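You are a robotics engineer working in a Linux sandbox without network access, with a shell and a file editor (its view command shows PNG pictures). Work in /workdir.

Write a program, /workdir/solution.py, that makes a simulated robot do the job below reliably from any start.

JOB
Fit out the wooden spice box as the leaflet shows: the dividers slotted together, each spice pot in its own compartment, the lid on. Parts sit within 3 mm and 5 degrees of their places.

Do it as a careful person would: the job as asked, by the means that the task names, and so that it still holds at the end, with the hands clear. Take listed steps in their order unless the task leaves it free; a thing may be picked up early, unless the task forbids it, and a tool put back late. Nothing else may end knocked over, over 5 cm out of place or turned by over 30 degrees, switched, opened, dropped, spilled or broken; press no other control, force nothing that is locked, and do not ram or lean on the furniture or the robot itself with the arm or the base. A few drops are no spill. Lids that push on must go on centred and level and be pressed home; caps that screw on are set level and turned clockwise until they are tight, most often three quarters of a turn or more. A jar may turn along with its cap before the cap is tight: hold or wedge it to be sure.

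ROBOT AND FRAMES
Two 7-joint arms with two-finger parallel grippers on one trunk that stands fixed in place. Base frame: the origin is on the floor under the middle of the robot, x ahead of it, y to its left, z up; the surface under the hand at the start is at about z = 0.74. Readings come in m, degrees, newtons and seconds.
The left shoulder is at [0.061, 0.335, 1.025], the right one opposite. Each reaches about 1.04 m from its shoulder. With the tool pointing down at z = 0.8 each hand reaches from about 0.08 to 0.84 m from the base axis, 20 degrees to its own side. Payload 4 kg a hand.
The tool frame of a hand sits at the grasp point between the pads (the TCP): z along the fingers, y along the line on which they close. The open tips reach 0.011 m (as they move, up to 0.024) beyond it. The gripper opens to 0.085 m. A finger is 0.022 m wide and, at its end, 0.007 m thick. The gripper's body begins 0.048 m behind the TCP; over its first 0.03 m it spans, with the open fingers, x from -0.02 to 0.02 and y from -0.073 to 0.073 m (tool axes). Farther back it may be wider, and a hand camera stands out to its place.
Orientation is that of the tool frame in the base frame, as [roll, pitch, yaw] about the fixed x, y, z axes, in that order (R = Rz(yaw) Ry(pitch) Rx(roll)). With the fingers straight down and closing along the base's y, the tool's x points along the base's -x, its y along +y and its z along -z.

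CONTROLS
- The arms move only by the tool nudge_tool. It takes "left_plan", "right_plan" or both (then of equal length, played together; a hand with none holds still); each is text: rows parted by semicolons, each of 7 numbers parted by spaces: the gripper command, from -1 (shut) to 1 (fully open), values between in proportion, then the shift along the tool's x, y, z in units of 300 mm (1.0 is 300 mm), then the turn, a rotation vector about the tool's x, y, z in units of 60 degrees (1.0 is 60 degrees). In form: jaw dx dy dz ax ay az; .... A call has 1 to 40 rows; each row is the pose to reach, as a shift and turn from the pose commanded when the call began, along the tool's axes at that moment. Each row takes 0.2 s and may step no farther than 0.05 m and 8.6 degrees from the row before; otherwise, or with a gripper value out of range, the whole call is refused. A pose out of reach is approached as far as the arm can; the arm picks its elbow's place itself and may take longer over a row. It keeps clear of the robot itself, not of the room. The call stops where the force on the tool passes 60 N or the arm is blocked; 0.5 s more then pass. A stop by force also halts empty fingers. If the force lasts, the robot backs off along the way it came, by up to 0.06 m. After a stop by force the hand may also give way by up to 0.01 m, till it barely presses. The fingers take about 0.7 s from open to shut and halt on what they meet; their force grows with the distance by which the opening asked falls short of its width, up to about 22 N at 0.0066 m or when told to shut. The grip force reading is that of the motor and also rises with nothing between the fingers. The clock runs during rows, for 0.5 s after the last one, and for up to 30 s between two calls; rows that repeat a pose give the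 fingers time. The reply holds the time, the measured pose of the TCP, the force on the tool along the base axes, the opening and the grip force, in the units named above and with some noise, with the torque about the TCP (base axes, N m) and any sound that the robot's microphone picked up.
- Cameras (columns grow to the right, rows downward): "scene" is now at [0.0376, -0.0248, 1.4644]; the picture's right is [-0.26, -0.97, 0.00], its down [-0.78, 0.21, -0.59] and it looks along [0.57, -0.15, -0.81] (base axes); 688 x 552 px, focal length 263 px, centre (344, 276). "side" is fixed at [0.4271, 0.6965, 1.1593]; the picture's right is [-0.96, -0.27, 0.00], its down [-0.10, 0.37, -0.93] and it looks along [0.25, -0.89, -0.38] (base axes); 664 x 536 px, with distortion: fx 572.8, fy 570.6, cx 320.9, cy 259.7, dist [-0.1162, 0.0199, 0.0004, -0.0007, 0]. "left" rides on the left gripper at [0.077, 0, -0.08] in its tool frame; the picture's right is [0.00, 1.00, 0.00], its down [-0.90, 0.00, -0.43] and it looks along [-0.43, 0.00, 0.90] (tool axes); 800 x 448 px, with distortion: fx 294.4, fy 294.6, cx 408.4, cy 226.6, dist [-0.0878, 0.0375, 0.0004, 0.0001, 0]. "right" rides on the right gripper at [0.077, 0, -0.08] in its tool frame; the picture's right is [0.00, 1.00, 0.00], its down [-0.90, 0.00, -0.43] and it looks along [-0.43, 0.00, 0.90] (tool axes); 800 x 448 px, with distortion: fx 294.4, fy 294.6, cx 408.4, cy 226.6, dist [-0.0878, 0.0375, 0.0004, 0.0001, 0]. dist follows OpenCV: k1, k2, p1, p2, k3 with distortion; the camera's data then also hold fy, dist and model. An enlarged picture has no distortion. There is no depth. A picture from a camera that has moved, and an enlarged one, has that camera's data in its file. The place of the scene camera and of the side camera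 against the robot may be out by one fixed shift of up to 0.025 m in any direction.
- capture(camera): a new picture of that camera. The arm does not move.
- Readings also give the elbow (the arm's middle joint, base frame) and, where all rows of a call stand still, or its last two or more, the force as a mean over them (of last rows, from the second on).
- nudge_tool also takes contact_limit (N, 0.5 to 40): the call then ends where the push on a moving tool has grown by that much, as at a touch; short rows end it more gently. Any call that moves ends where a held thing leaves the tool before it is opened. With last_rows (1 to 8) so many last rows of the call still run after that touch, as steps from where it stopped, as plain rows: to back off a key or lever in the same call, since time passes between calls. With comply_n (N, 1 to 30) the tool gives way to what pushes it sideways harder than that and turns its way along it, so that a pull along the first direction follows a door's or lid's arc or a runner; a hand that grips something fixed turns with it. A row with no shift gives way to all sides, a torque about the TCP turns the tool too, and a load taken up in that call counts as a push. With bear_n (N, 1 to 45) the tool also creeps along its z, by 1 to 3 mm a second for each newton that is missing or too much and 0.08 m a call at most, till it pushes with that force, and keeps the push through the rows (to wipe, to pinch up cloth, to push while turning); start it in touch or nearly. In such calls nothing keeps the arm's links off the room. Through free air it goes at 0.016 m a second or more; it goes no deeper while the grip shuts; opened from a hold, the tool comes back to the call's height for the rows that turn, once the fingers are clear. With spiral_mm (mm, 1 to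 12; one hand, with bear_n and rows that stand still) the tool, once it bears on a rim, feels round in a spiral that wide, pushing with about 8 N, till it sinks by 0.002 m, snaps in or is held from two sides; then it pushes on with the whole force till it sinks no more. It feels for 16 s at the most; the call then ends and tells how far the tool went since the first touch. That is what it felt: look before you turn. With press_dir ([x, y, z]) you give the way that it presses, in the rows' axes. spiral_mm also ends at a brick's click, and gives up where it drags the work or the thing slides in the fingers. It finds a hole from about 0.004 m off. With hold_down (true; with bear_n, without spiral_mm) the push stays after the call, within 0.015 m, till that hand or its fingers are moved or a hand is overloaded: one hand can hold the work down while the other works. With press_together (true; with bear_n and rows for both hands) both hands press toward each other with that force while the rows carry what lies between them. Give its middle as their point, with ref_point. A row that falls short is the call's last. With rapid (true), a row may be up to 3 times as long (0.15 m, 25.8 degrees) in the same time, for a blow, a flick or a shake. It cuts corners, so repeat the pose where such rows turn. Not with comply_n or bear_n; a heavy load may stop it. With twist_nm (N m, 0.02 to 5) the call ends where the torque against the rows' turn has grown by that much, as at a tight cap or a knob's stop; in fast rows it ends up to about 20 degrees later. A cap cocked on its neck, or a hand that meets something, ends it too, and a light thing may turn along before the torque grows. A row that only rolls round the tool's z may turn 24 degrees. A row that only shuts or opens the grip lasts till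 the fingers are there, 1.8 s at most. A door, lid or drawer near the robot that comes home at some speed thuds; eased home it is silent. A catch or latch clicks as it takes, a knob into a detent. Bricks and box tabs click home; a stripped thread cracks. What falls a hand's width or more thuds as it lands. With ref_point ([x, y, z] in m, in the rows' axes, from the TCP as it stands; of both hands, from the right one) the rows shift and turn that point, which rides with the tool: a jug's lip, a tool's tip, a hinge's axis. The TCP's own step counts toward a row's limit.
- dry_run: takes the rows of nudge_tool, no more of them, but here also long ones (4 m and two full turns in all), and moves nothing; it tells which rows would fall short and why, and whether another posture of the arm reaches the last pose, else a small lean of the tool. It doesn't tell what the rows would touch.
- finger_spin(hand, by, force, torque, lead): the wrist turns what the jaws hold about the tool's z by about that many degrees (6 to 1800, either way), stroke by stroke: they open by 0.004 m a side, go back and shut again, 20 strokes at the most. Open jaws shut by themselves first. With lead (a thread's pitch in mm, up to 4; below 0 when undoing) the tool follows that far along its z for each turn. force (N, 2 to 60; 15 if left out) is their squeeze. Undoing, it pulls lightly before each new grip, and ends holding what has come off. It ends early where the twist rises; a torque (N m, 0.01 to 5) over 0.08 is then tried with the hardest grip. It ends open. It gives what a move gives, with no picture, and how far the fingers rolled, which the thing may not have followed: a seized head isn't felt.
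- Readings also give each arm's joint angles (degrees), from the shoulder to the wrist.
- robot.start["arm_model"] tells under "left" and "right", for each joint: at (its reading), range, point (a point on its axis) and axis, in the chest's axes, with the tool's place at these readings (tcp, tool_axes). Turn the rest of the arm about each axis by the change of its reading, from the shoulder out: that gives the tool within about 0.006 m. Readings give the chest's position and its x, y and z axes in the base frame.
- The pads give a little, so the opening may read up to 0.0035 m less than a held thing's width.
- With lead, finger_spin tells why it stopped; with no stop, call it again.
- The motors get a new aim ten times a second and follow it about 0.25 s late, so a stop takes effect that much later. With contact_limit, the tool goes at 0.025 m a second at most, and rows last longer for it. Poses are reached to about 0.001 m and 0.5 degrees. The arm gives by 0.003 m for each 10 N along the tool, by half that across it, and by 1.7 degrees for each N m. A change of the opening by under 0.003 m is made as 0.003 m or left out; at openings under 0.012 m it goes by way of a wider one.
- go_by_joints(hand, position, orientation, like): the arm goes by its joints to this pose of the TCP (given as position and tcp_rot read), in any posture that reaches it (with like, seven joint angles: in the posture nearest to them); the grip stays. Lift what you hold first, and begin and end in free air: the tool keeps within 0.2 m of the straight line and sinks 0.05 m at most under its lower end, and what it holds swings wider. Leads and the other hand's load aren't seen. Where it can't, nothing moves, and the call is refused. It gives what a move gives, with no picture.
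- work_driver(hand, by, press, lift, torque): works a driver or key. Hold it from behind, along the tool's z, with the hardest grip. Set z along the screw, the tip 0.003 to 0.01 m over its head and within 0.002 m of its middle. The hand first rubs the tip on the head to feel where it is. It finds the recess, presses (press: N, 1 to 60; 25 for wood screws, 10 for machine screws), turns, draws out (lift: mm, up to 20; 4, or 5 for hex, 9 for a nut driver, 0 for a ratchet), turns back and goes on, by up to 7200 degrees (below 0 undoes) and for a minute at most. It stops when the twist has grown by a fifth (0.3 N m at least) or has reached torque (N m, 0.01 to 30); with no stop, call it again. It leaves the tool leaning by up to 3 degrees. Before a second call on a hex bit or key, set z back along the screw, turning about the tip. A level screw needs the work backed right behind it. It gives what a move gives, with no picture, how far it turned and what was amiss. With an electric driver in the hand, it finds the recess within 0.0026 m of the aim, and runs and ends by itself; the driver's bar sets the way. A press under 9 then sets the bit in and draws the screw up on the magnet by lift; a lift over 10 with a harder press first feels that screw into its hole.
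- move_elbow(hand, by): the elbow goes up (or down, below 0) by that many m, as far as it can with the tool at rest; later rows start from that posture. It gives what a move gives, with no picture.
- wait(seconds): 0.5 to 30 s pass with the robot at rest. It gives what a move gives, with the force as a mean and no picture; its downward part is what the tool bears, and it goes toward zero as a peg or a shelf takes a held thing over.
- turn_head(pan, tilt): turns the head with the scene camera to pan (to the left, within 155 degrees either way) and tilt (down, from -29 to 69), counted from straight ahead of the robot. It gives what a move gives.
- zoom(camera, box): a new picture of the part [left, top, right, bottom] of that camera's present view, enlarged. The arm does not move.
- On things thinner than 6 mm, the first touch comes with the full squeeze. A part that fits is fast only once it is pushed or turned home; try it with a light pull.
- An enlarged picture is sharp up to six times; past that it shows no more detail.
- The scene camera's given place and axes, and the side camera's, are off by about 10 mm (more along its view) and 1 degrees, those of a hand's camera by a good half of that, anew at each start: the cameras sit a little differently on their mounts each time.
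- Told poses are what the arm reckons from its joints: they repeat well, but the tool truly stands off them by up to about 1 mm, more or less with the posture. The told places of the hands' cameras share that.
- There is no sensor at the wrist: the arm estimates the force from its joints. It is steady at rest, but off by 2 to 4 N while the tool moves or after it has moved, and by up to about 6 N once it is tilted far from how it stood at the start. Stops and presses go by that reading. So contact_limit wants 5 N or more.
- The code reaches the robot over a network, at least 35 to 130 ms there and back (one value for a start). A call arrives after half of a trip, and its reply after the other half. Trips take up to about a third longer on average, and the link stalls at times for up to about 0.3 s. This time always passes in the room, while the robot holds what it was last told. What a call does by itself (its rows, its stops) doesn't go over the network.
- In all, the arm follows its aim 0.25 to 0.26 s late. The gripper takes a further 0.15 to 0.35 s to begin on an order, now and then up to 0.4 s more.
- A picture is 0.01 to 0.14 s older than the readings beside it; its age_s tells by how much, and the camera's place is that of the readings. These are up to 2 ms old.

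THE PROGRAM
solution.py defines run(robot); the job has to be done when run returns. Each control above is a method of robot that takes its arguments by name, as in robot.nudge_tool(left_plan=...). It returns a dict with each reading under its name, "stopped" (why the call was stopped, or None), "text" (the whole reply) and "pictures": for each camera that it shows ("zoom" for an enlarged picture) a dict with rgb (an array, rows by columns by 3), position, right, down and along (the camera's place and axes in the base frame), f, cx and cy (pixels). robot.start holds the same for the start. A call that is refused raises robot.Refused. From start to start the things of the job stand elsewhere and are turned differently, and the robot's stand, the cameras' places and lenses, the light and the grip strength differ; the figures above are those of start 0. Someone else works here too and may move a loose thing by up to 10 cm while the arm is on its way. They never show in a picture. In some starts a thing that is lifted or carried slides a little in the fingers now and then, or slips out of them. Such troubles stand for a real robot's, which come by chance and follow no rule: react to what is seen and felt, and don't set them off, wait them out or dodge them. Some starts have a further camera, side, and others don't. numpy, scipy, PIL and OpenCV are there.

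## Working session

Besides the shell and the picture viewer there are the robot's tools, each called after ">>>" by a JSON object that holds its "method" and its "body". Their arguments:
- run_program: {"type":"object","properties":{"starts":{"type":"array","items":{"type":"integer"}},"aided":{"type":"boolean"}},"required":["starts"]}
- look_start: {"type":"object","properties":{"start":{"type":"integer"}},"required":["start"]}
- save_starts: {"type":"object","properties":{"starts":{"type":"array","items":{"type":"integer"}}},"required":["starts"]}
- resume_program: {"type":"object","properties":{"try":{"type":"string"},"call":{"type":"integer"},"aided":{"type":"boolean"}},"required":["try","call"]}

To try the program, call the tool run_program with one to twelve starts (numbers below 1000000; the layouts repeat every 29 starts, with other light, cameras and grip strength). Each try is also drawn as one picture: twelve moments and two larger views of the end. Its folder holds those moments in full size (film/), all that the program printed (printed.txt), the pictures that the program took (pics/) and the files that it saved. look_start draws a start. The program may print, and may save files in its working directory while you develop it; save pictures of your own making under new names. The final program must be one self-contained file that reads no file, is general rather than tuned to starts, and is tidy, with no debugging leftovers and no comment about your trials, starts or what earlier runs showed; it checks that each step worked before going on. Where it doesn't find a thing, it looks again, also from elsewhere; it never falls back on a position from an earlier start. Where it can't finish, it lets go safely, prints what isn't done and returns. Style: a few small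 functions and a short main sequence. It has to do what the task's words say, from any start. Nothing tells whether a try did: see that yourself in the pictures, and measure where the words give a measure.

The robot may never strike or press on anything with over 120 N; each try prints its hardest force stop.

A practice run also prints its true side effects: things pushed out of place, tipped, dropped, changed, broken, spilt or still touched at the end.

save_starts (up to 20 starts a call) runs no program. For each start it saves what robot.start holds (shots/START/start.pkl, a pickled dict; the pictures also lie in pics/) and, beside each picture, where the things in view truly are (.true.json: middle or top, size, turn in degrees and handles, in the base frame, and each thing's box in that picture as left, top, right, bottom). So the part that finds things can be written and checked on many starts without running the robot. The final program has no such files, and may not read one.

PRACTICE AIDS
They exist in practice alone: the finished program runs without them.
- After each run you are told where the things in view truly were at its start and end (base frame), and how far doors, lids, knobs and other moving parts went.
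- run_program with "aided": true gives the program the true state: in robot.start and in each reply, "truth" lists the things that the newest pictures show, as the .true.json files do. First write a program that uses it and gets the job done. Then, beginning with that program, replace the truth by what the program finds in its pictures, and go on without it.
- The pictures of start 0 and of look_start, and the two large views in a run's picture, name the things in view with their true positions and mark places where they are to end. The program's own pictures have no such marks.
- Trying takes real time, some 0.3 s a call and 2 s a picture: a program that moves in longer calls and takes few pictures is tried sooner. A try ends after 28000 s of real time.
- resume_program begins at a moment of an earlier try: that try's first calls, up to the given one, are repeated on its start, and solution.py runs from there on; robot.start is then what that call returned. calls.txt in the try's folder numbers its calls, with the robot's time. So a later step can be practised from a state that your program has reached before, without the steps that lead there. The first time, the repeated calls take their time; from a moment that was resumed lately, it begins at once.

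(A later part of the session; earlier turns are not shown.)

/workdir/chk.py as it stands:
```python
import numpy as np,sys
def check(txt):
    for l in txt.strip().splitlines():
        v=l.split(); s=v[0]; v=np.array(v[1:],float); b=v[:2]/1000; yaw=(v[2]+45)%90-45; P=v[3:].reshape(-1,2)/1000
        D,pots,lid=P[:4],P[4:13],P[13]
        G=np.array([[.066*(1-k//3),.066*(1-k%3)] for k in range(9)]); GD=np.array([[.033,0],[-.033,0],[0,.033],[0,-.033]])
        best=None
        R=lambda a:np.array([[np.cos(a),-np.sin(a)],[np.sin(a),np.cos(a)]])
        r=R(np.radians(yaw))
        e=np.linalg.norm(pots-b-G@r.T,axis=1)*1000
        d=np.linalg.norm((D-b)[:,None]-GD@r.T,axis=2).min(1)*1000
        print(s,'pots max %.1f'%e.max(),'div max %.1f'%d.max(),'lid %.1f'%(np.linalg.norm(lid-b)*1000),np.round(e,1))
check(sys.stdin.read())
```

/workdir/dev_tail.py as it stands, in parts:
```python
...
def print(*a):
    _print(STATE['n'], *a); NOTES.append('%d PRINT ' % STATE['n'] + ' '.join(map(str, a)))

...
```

>>> {"method": "run_program", "body": {"starts": [124,125,126,127,128]}}

```text
start 124: the program ran to its end; ended at 635 s after 449 calls; force stops 0; side effects: none; picture: runs/030_start124/film.png
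truly, at the start (base frame, m): spice box middle [0.656, 0.022, 0.774], turned -92.0 degrees; slotted divider middle [0.537, 0.315, 0.77], turned -84.0 degrees; slotted divider middle [0.57, 0.318, 0.77], turned -84.0 degrees; slotted divider middle [0.604, 0.322, 0.77], turned -84.0 degrees; slotted divider middle [0.638, 0.325, 0.77], turned -84.0 degrees; turmeric pot middle [0.406, -0.098, 0.765], turned 159.0 degrees; chilli pot middle [0.915, -0.322, 0.765], turned -93.0 degrees; coriander pot middle [0.474, 0.067, 0.765], turned -59.0 degrees; cardamom pot middle [0.727, -0.332, 0.765], turned -1.0 degrees; salt pot middle [0.633, -0.333, 0.765], turned -125.0 degrees; mustard pot middle [0.634, -0.138, 0.765], turned -73.0 degrees; cumin pot middle [0.745, -0.156, 0.765], turned -154.0 degrees; rock salt pot middle [0.75, -0.242, 0.765], turned 111.0 degrees; mace pot middle [0.469, -0.234, 0.765], turned -118.0 degrees; glazed lid middle [0.822, 0.306, 0.758], turned -87.0 degrees; divider rest middle [0.587, 0.32, 0.752], turned -84.0 degrees
truly, at the end (base frame, m): spice box middle [0.656, 0.022, 0.774], turned -92.0 degrees; slotted divider middle [0.655, -0.01, 0.768], turned -2.0 degrees; slotted divider middle [0.689, 0.022, 0.768], turned -92.0 degrees; slotted divider middle [0.656, 0.056, 0.768], turned -2.0 degrees; slotted divider middle [0.623, 0.024, 0.768], turned -92.0 degrees; turmeric pot middle [0.724, 0.085, 0.774], turned 167.0 degrees; chilli pot middle [0.723, 0.02, 0.774], turned -78.0 degrees; coriander pot middle [0.721, -0.046, 0.774], turned -71.0 degrees; cardamom pot middle [0.658, 0.089, 0.774], turned 18.0 degrees; salt pot middle [0.657, 0.022, 0.774], turned -106.0 degrees; mustard pot middle [0.654, -0.043, 0.774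], turned -70.0 degrees; cumin pot middle [0.592, 0.09, 0.774], turned -141.0 degrees; rock salt pot middle [0.589, 0.025, 0.774], turned 122.0 degrees; mace pot middle [0.589, -0.043, 0.774], turned -110.0 degrees; glazed lid middle [0.656, 0.023, 0.82], turned -92.0 degrees; divider rest middle [0.586, 0.32, 0.752], turned -84.0 degrees
mace: it has moved
The spice box is fitted out.

start 125: the program ran to its end; ended at 607 s after 424 calls; force stops 0; side effects: none; picture: runs/030_start125/film.png
truly, at the start (base frame, m): spice box middle [0.599, 0.015, 0.774], turned -95.0 degrees; slotted divider middle [0.43, 0.295, 0.77], turned -76.0 degrees; slotted divider middle [0.463, 0.303, 0.77], turned -76.0 degrees; slotted divider middle [0.496, 0.311, 0.77], turned -76.0 degrees; slotted divider middle [0.529, 0.319, 0.77], turned -76.0 degrees; turmeric pot middle [0.684, -0.247, 0.765], turned -8.0 degrees; chilli pot middle [0.657, -0.426, 0.765], turned -69.0 degrees; coriander pot middle [0.362, -0.257, 0.765], turned -35.0 degrees; cardamom pot middle [0.642, -0.341, 0.765], turned -155.0 degrees; salt pot middle [0.516, -0.43, 0.765], turned 37.0 degrees; mustard pot middle [0.553, -0.193, 0.765], turned 117.0 degrees; cumin pot middle [0.409, 0.073, 0.765], turned -118.0 degrees; rock salt pot middle [0.718, -0.156, 0.765], turned -103.0 degrees; mace pot middle [0.372, -0.146, 0.765], turned -173.0 degrees; glazed lid middle [0.841, 0.298, 0.758], turned -75.0 degrees; divider rest middle [0.479, 0.307, 0.752], turned -76.0 degrees
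truly, at the end (base frame, m): spice box middle [0.599, 0.015, 0.774], turned -95.0 degrees; slotted divider middle [0.596, -0.017, 0.768], turned -5.0 degrees; slotted divider middle [0.632, 0.013, 0.768], turned -95.0 degrees; slotted divider middle [0.601, 0.048, 0.768], turned -5.0 degrees; slotted divider middle [0.566, 0.018, 0.768], turned -95.0 degrees; turmeric pot middle [0.67, 0.076, 0.774], turned -13.0 degrees; chilli pot middle [0.664, 0.01, 0.774], turned -39.0 degrees; coriander pot middle [0.659, -0.056, 0.774], turned 15.0 degrees; cardamom pot middle [0.604, 0.081, 0.774], turned -126.0 degrees; salt pot middle [0.599, 0.015, 0.774], turned 77.0 degrees; mustard pot middle [0.594, -0.051, 0.774], turned 122.0 degrees; cumin pot middle [0.54, 0.088, 0.774], turned -123.0 degrees; rock salt pot middle [0.534, 0.021, 0.774], turned -88.0 degrees; mace pot middle [0.528, -0.046, 0.774], turned -142.0 degrees; glazed lid middle [0.599, 0.015, 0.82], turned -95.0 degrees; divider rest middle [0.479, 0.306, 0.752], turned -76.0 degrees
turmeric: the right arm stopped: stopped in row 7 (right hand): the held thing left the tool; the commanded pose is now the measured one
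The spice box is fitted out.

start 126: the program ran to its end; ended at 582 s after 418 calls; force stops 0; side effects: none; picture: runs/030_start126/film.png
truly, at the start (base frame, m): spice box middle [0.613, -0.019, 0.774], turned -86.0 degrees; slotted divider middle [0.495, 0.228, 0.77], turned -99.0 degrees; slotted divider middle [0.528, 0.222, 0.77], turned -99.0 degrees; slotted divider middle [0.562, 0.217, 0.77], turned -99.0 degrees; slotted divider middle [0.596, 0.212, 0.77], turned -99.0 degrees; turmeric pot middle [0.304, -0.223, 0.765], turned -48.0 degrees; chilli pot middle [0.622, -0.343, 0.765], turned -170.0 degrees; coriander pot middle [0.544, -0.237, 0.765], turned -154.0 degrees; cardamom pot middle [0.77, -0.463, 0.765], turned 10.0 degrees; salt pot middle [0.683, -0.213, 0.765], turned 31.0 degrees; mustard pot middle [0.437, -0.222, 0.765], turned 128.0 degrees; cumin pot middle [0.712, -0.306, 0.765], turned -105.0 degrees; rock salt pot middle [0.406, -0.073, 0.765], turned 86.0 degrees; mace pot middle [0.557, -0.454, 0.765], turned -85.0 degrees; glazed lid middle [0.767, 0.258, 0.758], turned -88.0 degrees; divider rest middle [0.545, 0.22, 0.752], turned -99.0 degrees
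truly, at the end (base frame, m): spice box middle [0.613, -0.019, 0.774], turned -86.0 degrees; slotted divider middle [0.611, 0.014, 0.768], turned 4.0 degrees; slotted divider middle [0.58, -0.021, 0.768], turned -86.0 degrees; slotted divider middle [0.615, -0.052, 0.768], turned 4.0 degrees; slotted divider middle [0.646, -0.017, 0.768], turned -86.0 degrees; turmeric pot middle [0.675, 0.052, 0.774], turned 10.0 degrees; chilli pot middle [0.679, -0.014, 0.774], turned -161.0 degrees; coriander pot middle [0.684, -0.08, 0.774], turned -149.0 degrees; cardamom pot middle [0.609, 0.047, 0.774], turned 49.0 degrees; salt pot middle [0.613, -0.019, 0.774], turned 47.0 degrees; mustard pot middle [0.618, -0.085, 0.774], turned 153.0 degrees; cumin pot middle [0.542, 0.043, 0.774], turned -86.0 degrees; rock salt pot middle [0.548, -0.023, 0.774], turned 91.0 degrees; mace pot middle [0.552, -0.09, 0.774], turned -50.0 degrees; glazed lid middle [0.612, -0.019, 0.82], turned -86.0 degrees; green mould lid middle [0.5, 0.44, 0.75], turned -90.0 degrees
salt: the right arm stopped: stopped in row 5 (right hand): the held thing left the tool; the commanded pose is now the measured one
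The spice box is fitted out.

start 127: the program ran to its end; ended at 635 s after 472 calls; force stops 0; side effects: none; picture: runs/030_start127/film.png
truly, at the start (base frame, m): spice box middle [0.696, -0.028, 0.774], turned -95.0 degrees; slotted divider middle [0.493, 0.195, 0.77], turned -71.0 degrees; slotted divider middle [0.526, 0.206, 0.77], turned -71.0 degrees; slotted divider middle [0.558, 0.217, 0.77], turned -71.0 degrees; slotted divider middle [0.59, 0.229, 0.77], turned -71.0 degrees; turmeric pot middle [0.63, -0.357, 0.765], turned 167.0 degrees; chilli pot middle [0.452, -0.404, 0.765], turned -106.0 degrees; coriander pot middle [0.537, -0.203, 0.765], turned 2.0 degrees; cardamom pot middle [0.784, -0.309, 0.765], turned -144.0 degrees; salt pot middle [0.639, -0.265, 0.765], turned -67.0 degrees; mustard pot middle [0.416, -0.204, 0.765], turned -47.0 degrees; cumin pot middle [0.497, -0.103, 0.765], turned 130.0 degrees; rock salt pot middle [0.75, -0.22, 0.765], turned 37.0 degrees; mace pot middle [0.883, -0.388, 0.765], turned 67.0 degrees; glazed lid middle [0.84, 0.217, 0.758], turned -91.0 degrees; divider rest middle [0.542, 0.212, 0.752], turned -71.0 degrees
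truly, at the end (base frame, m): spice box middle [0.696, -0.028, 0.774], turned -95.0 degrees; slotted divider middle [0.694, -0.061, 0.768], turned -5.0 degrees; slotted divider middle [0.729, -0.032, 0.768], turned -95.0 degrees; slotted divider middle [0.7, 0.004, 0.768], turned -5.0 degrees; slotted divider middle [0.664, -0.025, 0.768], turned -95.0 degrees; turmeric pot middle [0.768, 0.033, 0.774], turned -179.0 degrees; chilli pot middle [0.763, -0.033, 0.774], turned -49.0 degrees; coriander pot middle [0.758, -0.099, 0.774], turned 4.0 degrees; cardamom pot middle [0.702, 0.038, 0.774], turned -129.0 degrees; salt pot middle [0.697, -0.028, 0.774], turned -57.0 degrees; mustard pot middle [0.691, -0.093, 0.774], turned -22.0 degrees; cumin pot middle [0.637, 0.044, 0.774], turned 134.0 degrees; rock salt pot middle [0.632, -0.022, 0.774], turned 46.0 degrees; mace pot middle [0.625, -0.086, 0.774], turned 87.0 degrees; glazed lid middle [0.697, -0.029, 0.82], turned -95.0 degrees; green mould lid middle [0.55, 0.44, 0.75], turned -90.0 degrees
chilli: the right arm stopped: stopped in row 7 (right hand): the held thing left the tool; the commanded pose is now the measured one
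chilli: it is not where it should be
coriander: the right arm stopped: stopped in row 6 (right hand): the held thing left the tool; the commanded pose is now the measured one
The spice box is fitted out.

start 128: the program ran to its end; ended at 611 s after 445 calls; force stops 0; side effects: none; picture: runs/030_start128/film.png
truly, at the start (base frame, m): spice box middle [0.519, -0.028, 0.774], turned 89.0 degrees; slotted divider middle [0.458, 0.251, 0.77], turned -113.0 degrees; slotted divider middle [0.489, 0.237, 0.77], turned -113.0 degrees; slotted divider middle [0.52, 0.224, 0.77], turned -113.0 degrees; slotted divider middle [0.552, 0.21, 0.77], turned -113.0 degrees; turmeric pot middle [0.778, -0.414, 0.765], turned 174.0 degrees; chilli pot middle [0.697, -0.374, 0.765], turned -179.0 degrees; coriander pot middle [0.565, -0.478, 0.765], turned 99.0 degrees; cardamom pot middle [0.583, -0.385, 0.765], turned -55.0 degrees; salt pot middle [0.743, -0.264, 0.765], turned 118.0 degrees; mustard pot middle [0.612, -0.236, 0.765], turned 0.0 degrees; cumin pot middle [0.458, -0.37, 0.765], turned -45.0 degrees; rock salt pot middle [0.772, -0.014, 0.765], turned -13.0 degrees; mace pot middle [0.474, -0.275, 0.765], turned -118.0 degrees; glazed lid middle [0.881, 0.261, 0.758], turned 20.0 degrees; divider rest middle [0.505, 0.23, 0.752], turned -113.0 degrees
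truly, at the end (base frame, m): spice box middle [0.519, -0.028, 0.774], turned 89.0 degrees; slotted divider middle [0.519, 0.006, 0.768], turned -1.0 degrees; slotted divider middle [0.486, -0.027, 0.768], turned -91.0 degrees; slotted divider middle [0.518, -0.06, 0.768], turned -1.0 degrees; slotted divider middle [0.552, -0.028, 0.768], turned -91.0 degrees; turmeric pot middle [0.586, 0.04, 0.774], turned -157.0 degrees; chilli pot middle [0.585, -0.028, 0.774], turned -156.0 degrees; coriander pot middle [0.585, -0.094, 0.774], turned 131.0 degrees; cardamom pot middle [0.521, 0.038, 0.774], turned -26.0 degrees; salt pot middle [0.519, -0.028, 0.774], turned 143.0 degrees; mustard pot middle [0.518, -0.093, 0.774], turned 10.0 degrees; cumin pot middle [0.454, 0.04, 0.774], turned 20.0 degrees; rock salt pot middle [0.453, -0.027, 0.774], turned -3.0 degrees; mace pot middle [0.454, -0.092, 0.774], turned -84.0 degrees; glazed lid middle [0.52, -0.028, 0.82], turned -1.0 degrees; divider rest middle [0.504, 0.231, 0.752], turned -113.0 degrees
salt: it has moved
cumin: the right arm stopped: stopped in row 4 (right hand): the held thing left the tool; the commanded pose is now the measured one
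The spice box is fitted out.
```

```bash
cd /workdir && cmp solution.py runs/030_start128/solution.py && echo "same file as tried" && python3 chk.py <<'EOF'
124 656 22 -92 655 -10 689 22 656 56 623 24 724 85 723 20 721 -46 658 89 657 22 654 -43 592 90 589 25 589 -43 656 23
125 599 15 -95 596 -17 632 13 601 48 566 18 670 76 664 10 659 -56 604 81 599 15 594 -51 540 88 534 21 528 -46 599 15
126 613 -19 -86 611 14 580 -21 615 -52 646 -17 675 52 679 -14 684 -80 609 47 613 -19 618 -85 542 43 548 -23 552 -90 612 -19
127 696 -28 -95 694 -61 729 -32 700 4 664 -25 768 33 763 -33 758 -99 702 38 697 -28 691 -93 637 44 632 -22 625 -86 697 -29
128 519 -28 89 519 6 486 -27 518 -60 552 -28 586 40 585 -28 585 -94 521 38 519 -28 518 -93 454 40 453 -27 454 -92 520 -28
EOF
cat runs/027_start*/printed.txt runs/028_start*/printed.txt runs/030_start*/printed.txt | sed 's/stopped in row [0-9]*//' | sed -E 's/^(turmeric|chilli|coriander|cardamom|salt|mustard|cumin|rock salt|mace):/pot:/; s/^divider[a-z ]*:/divider:/' | sort | uniq -c | sort -rn
```

```text
same file as tried
124 pots max 1.8 div max 1.5 lid 1.0 [0.7 1.1 1.4 1.1 1.  1.  0.4 1.3 1.8]
125 pots max 1.8 div max 0.9 lid 0.0 [1.1 1.1 0.5 0.8 0.  0.8 1.8 0.8 1.1]
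126 pots max 1.0 div max 0.3 lid 1.0 [0.9 0.4 0.6 0.6 0.  0.4 0.9 1.  0.6]
127 pots max 2.1 div max 1.4 lid 1.4 [1.1 1.5 2.1 0.4 1.  1.1 1.1 1.8 2.1]
128 pots max 3.2 div max 1.2 lid 1.0 [3.2 1.2 1.6 0.8 0.  1.  0.9 0.2 2.3]
     29 The spice box is fitted out.
     12 pot: the right arm stopped:  (right hand): the held thing left the tool; the commanded pose is now the measured one
      9 pot: it has moved
      8 divider: it slid in the fingers
      4 pot: it is not where it should be
      2 lid: it does not go home
      1 pot: it does not go home
```

View /workdir/runs/030_start127/film.png

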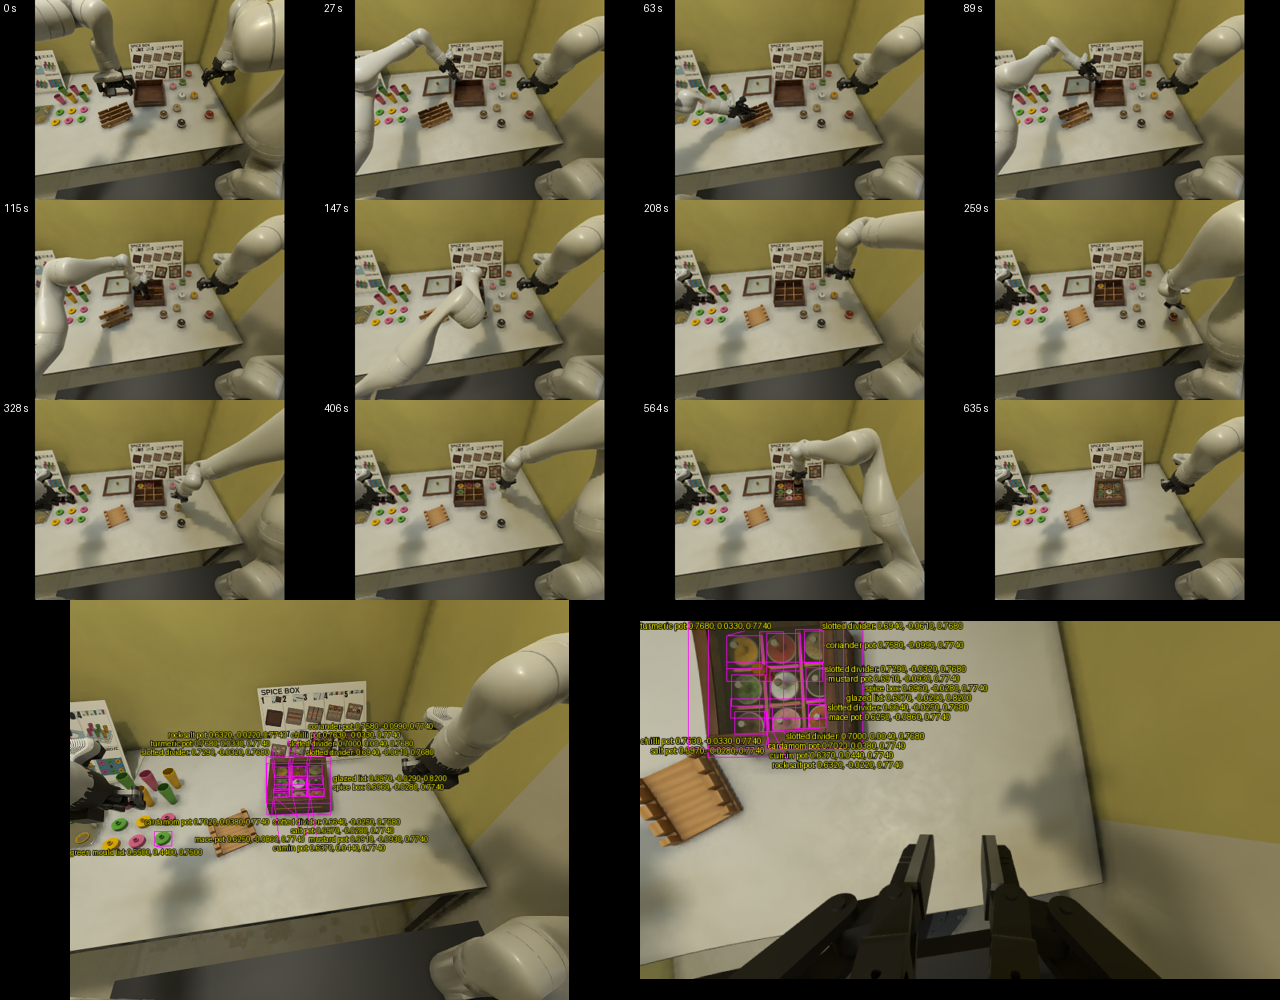

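```bash
cd /workdir && python3 t_fine.py 030_start128 .519 -.028 -1; python3 - <<'EOF'
import numpy as np
# all box poses and pot places that agree with the rounded figures of starts 128 and 115
rng=np.random.default_rng(0)
for s,b,yaw,p,g in ((128,(519,-28),-1,(586,40),(66,66)),(115,(607,-5),1,(542,62),(-66,66))):
    n=200000; B=b+rng.uniform(-.5,.5,(n,2)); P=p+rng.uniform(-.5,.5,(n,2)); a=np.radians(yaw+rng.uniform(-.5,.5,n))
    e=np.hypot(P[:,0]-B[:,0]-g[0]*np.cos(a)+g[1]*np.sin(a),P[:,1]-B[:,1]-g[0]*np.sin(a)-g[1]*np.cos(a))
    print(s,'range allowed by rounding: %.1f to %.1f mm'%(e.min(),e.max()))
EOF
```

```text
030_start128 box [519.4 -26.9] yaw -0.60 share 0.90
  turmeric   views 6 [0.7 1.8] -> 1.9 mm
  chilli     views 6 [0.2 0.9] -> 1.0 mm
  coriander  views 4 [1.4 0.4] -> 1.4 mm
  cardamom   views 5 [1.5 0.4] -> 1.5 mm
  salt       views 5 [0.3 0.2] -> 0.3 mm
  mustard    views 4 [-0.5  0.7] -> 0.8 mm
  cumin      views 5 [0.1 1.3] -> 1.3 mm
  rock salt  views 5 [0.1 0.7] -> 0.7 mm
  mace       views 2 [1.3 1.1] -> 1.8 mm
128 range allowed by rounding: 1.6 to 4.8 mm
115 range allowed by rounding: 1.0 to 5.1 mm
```

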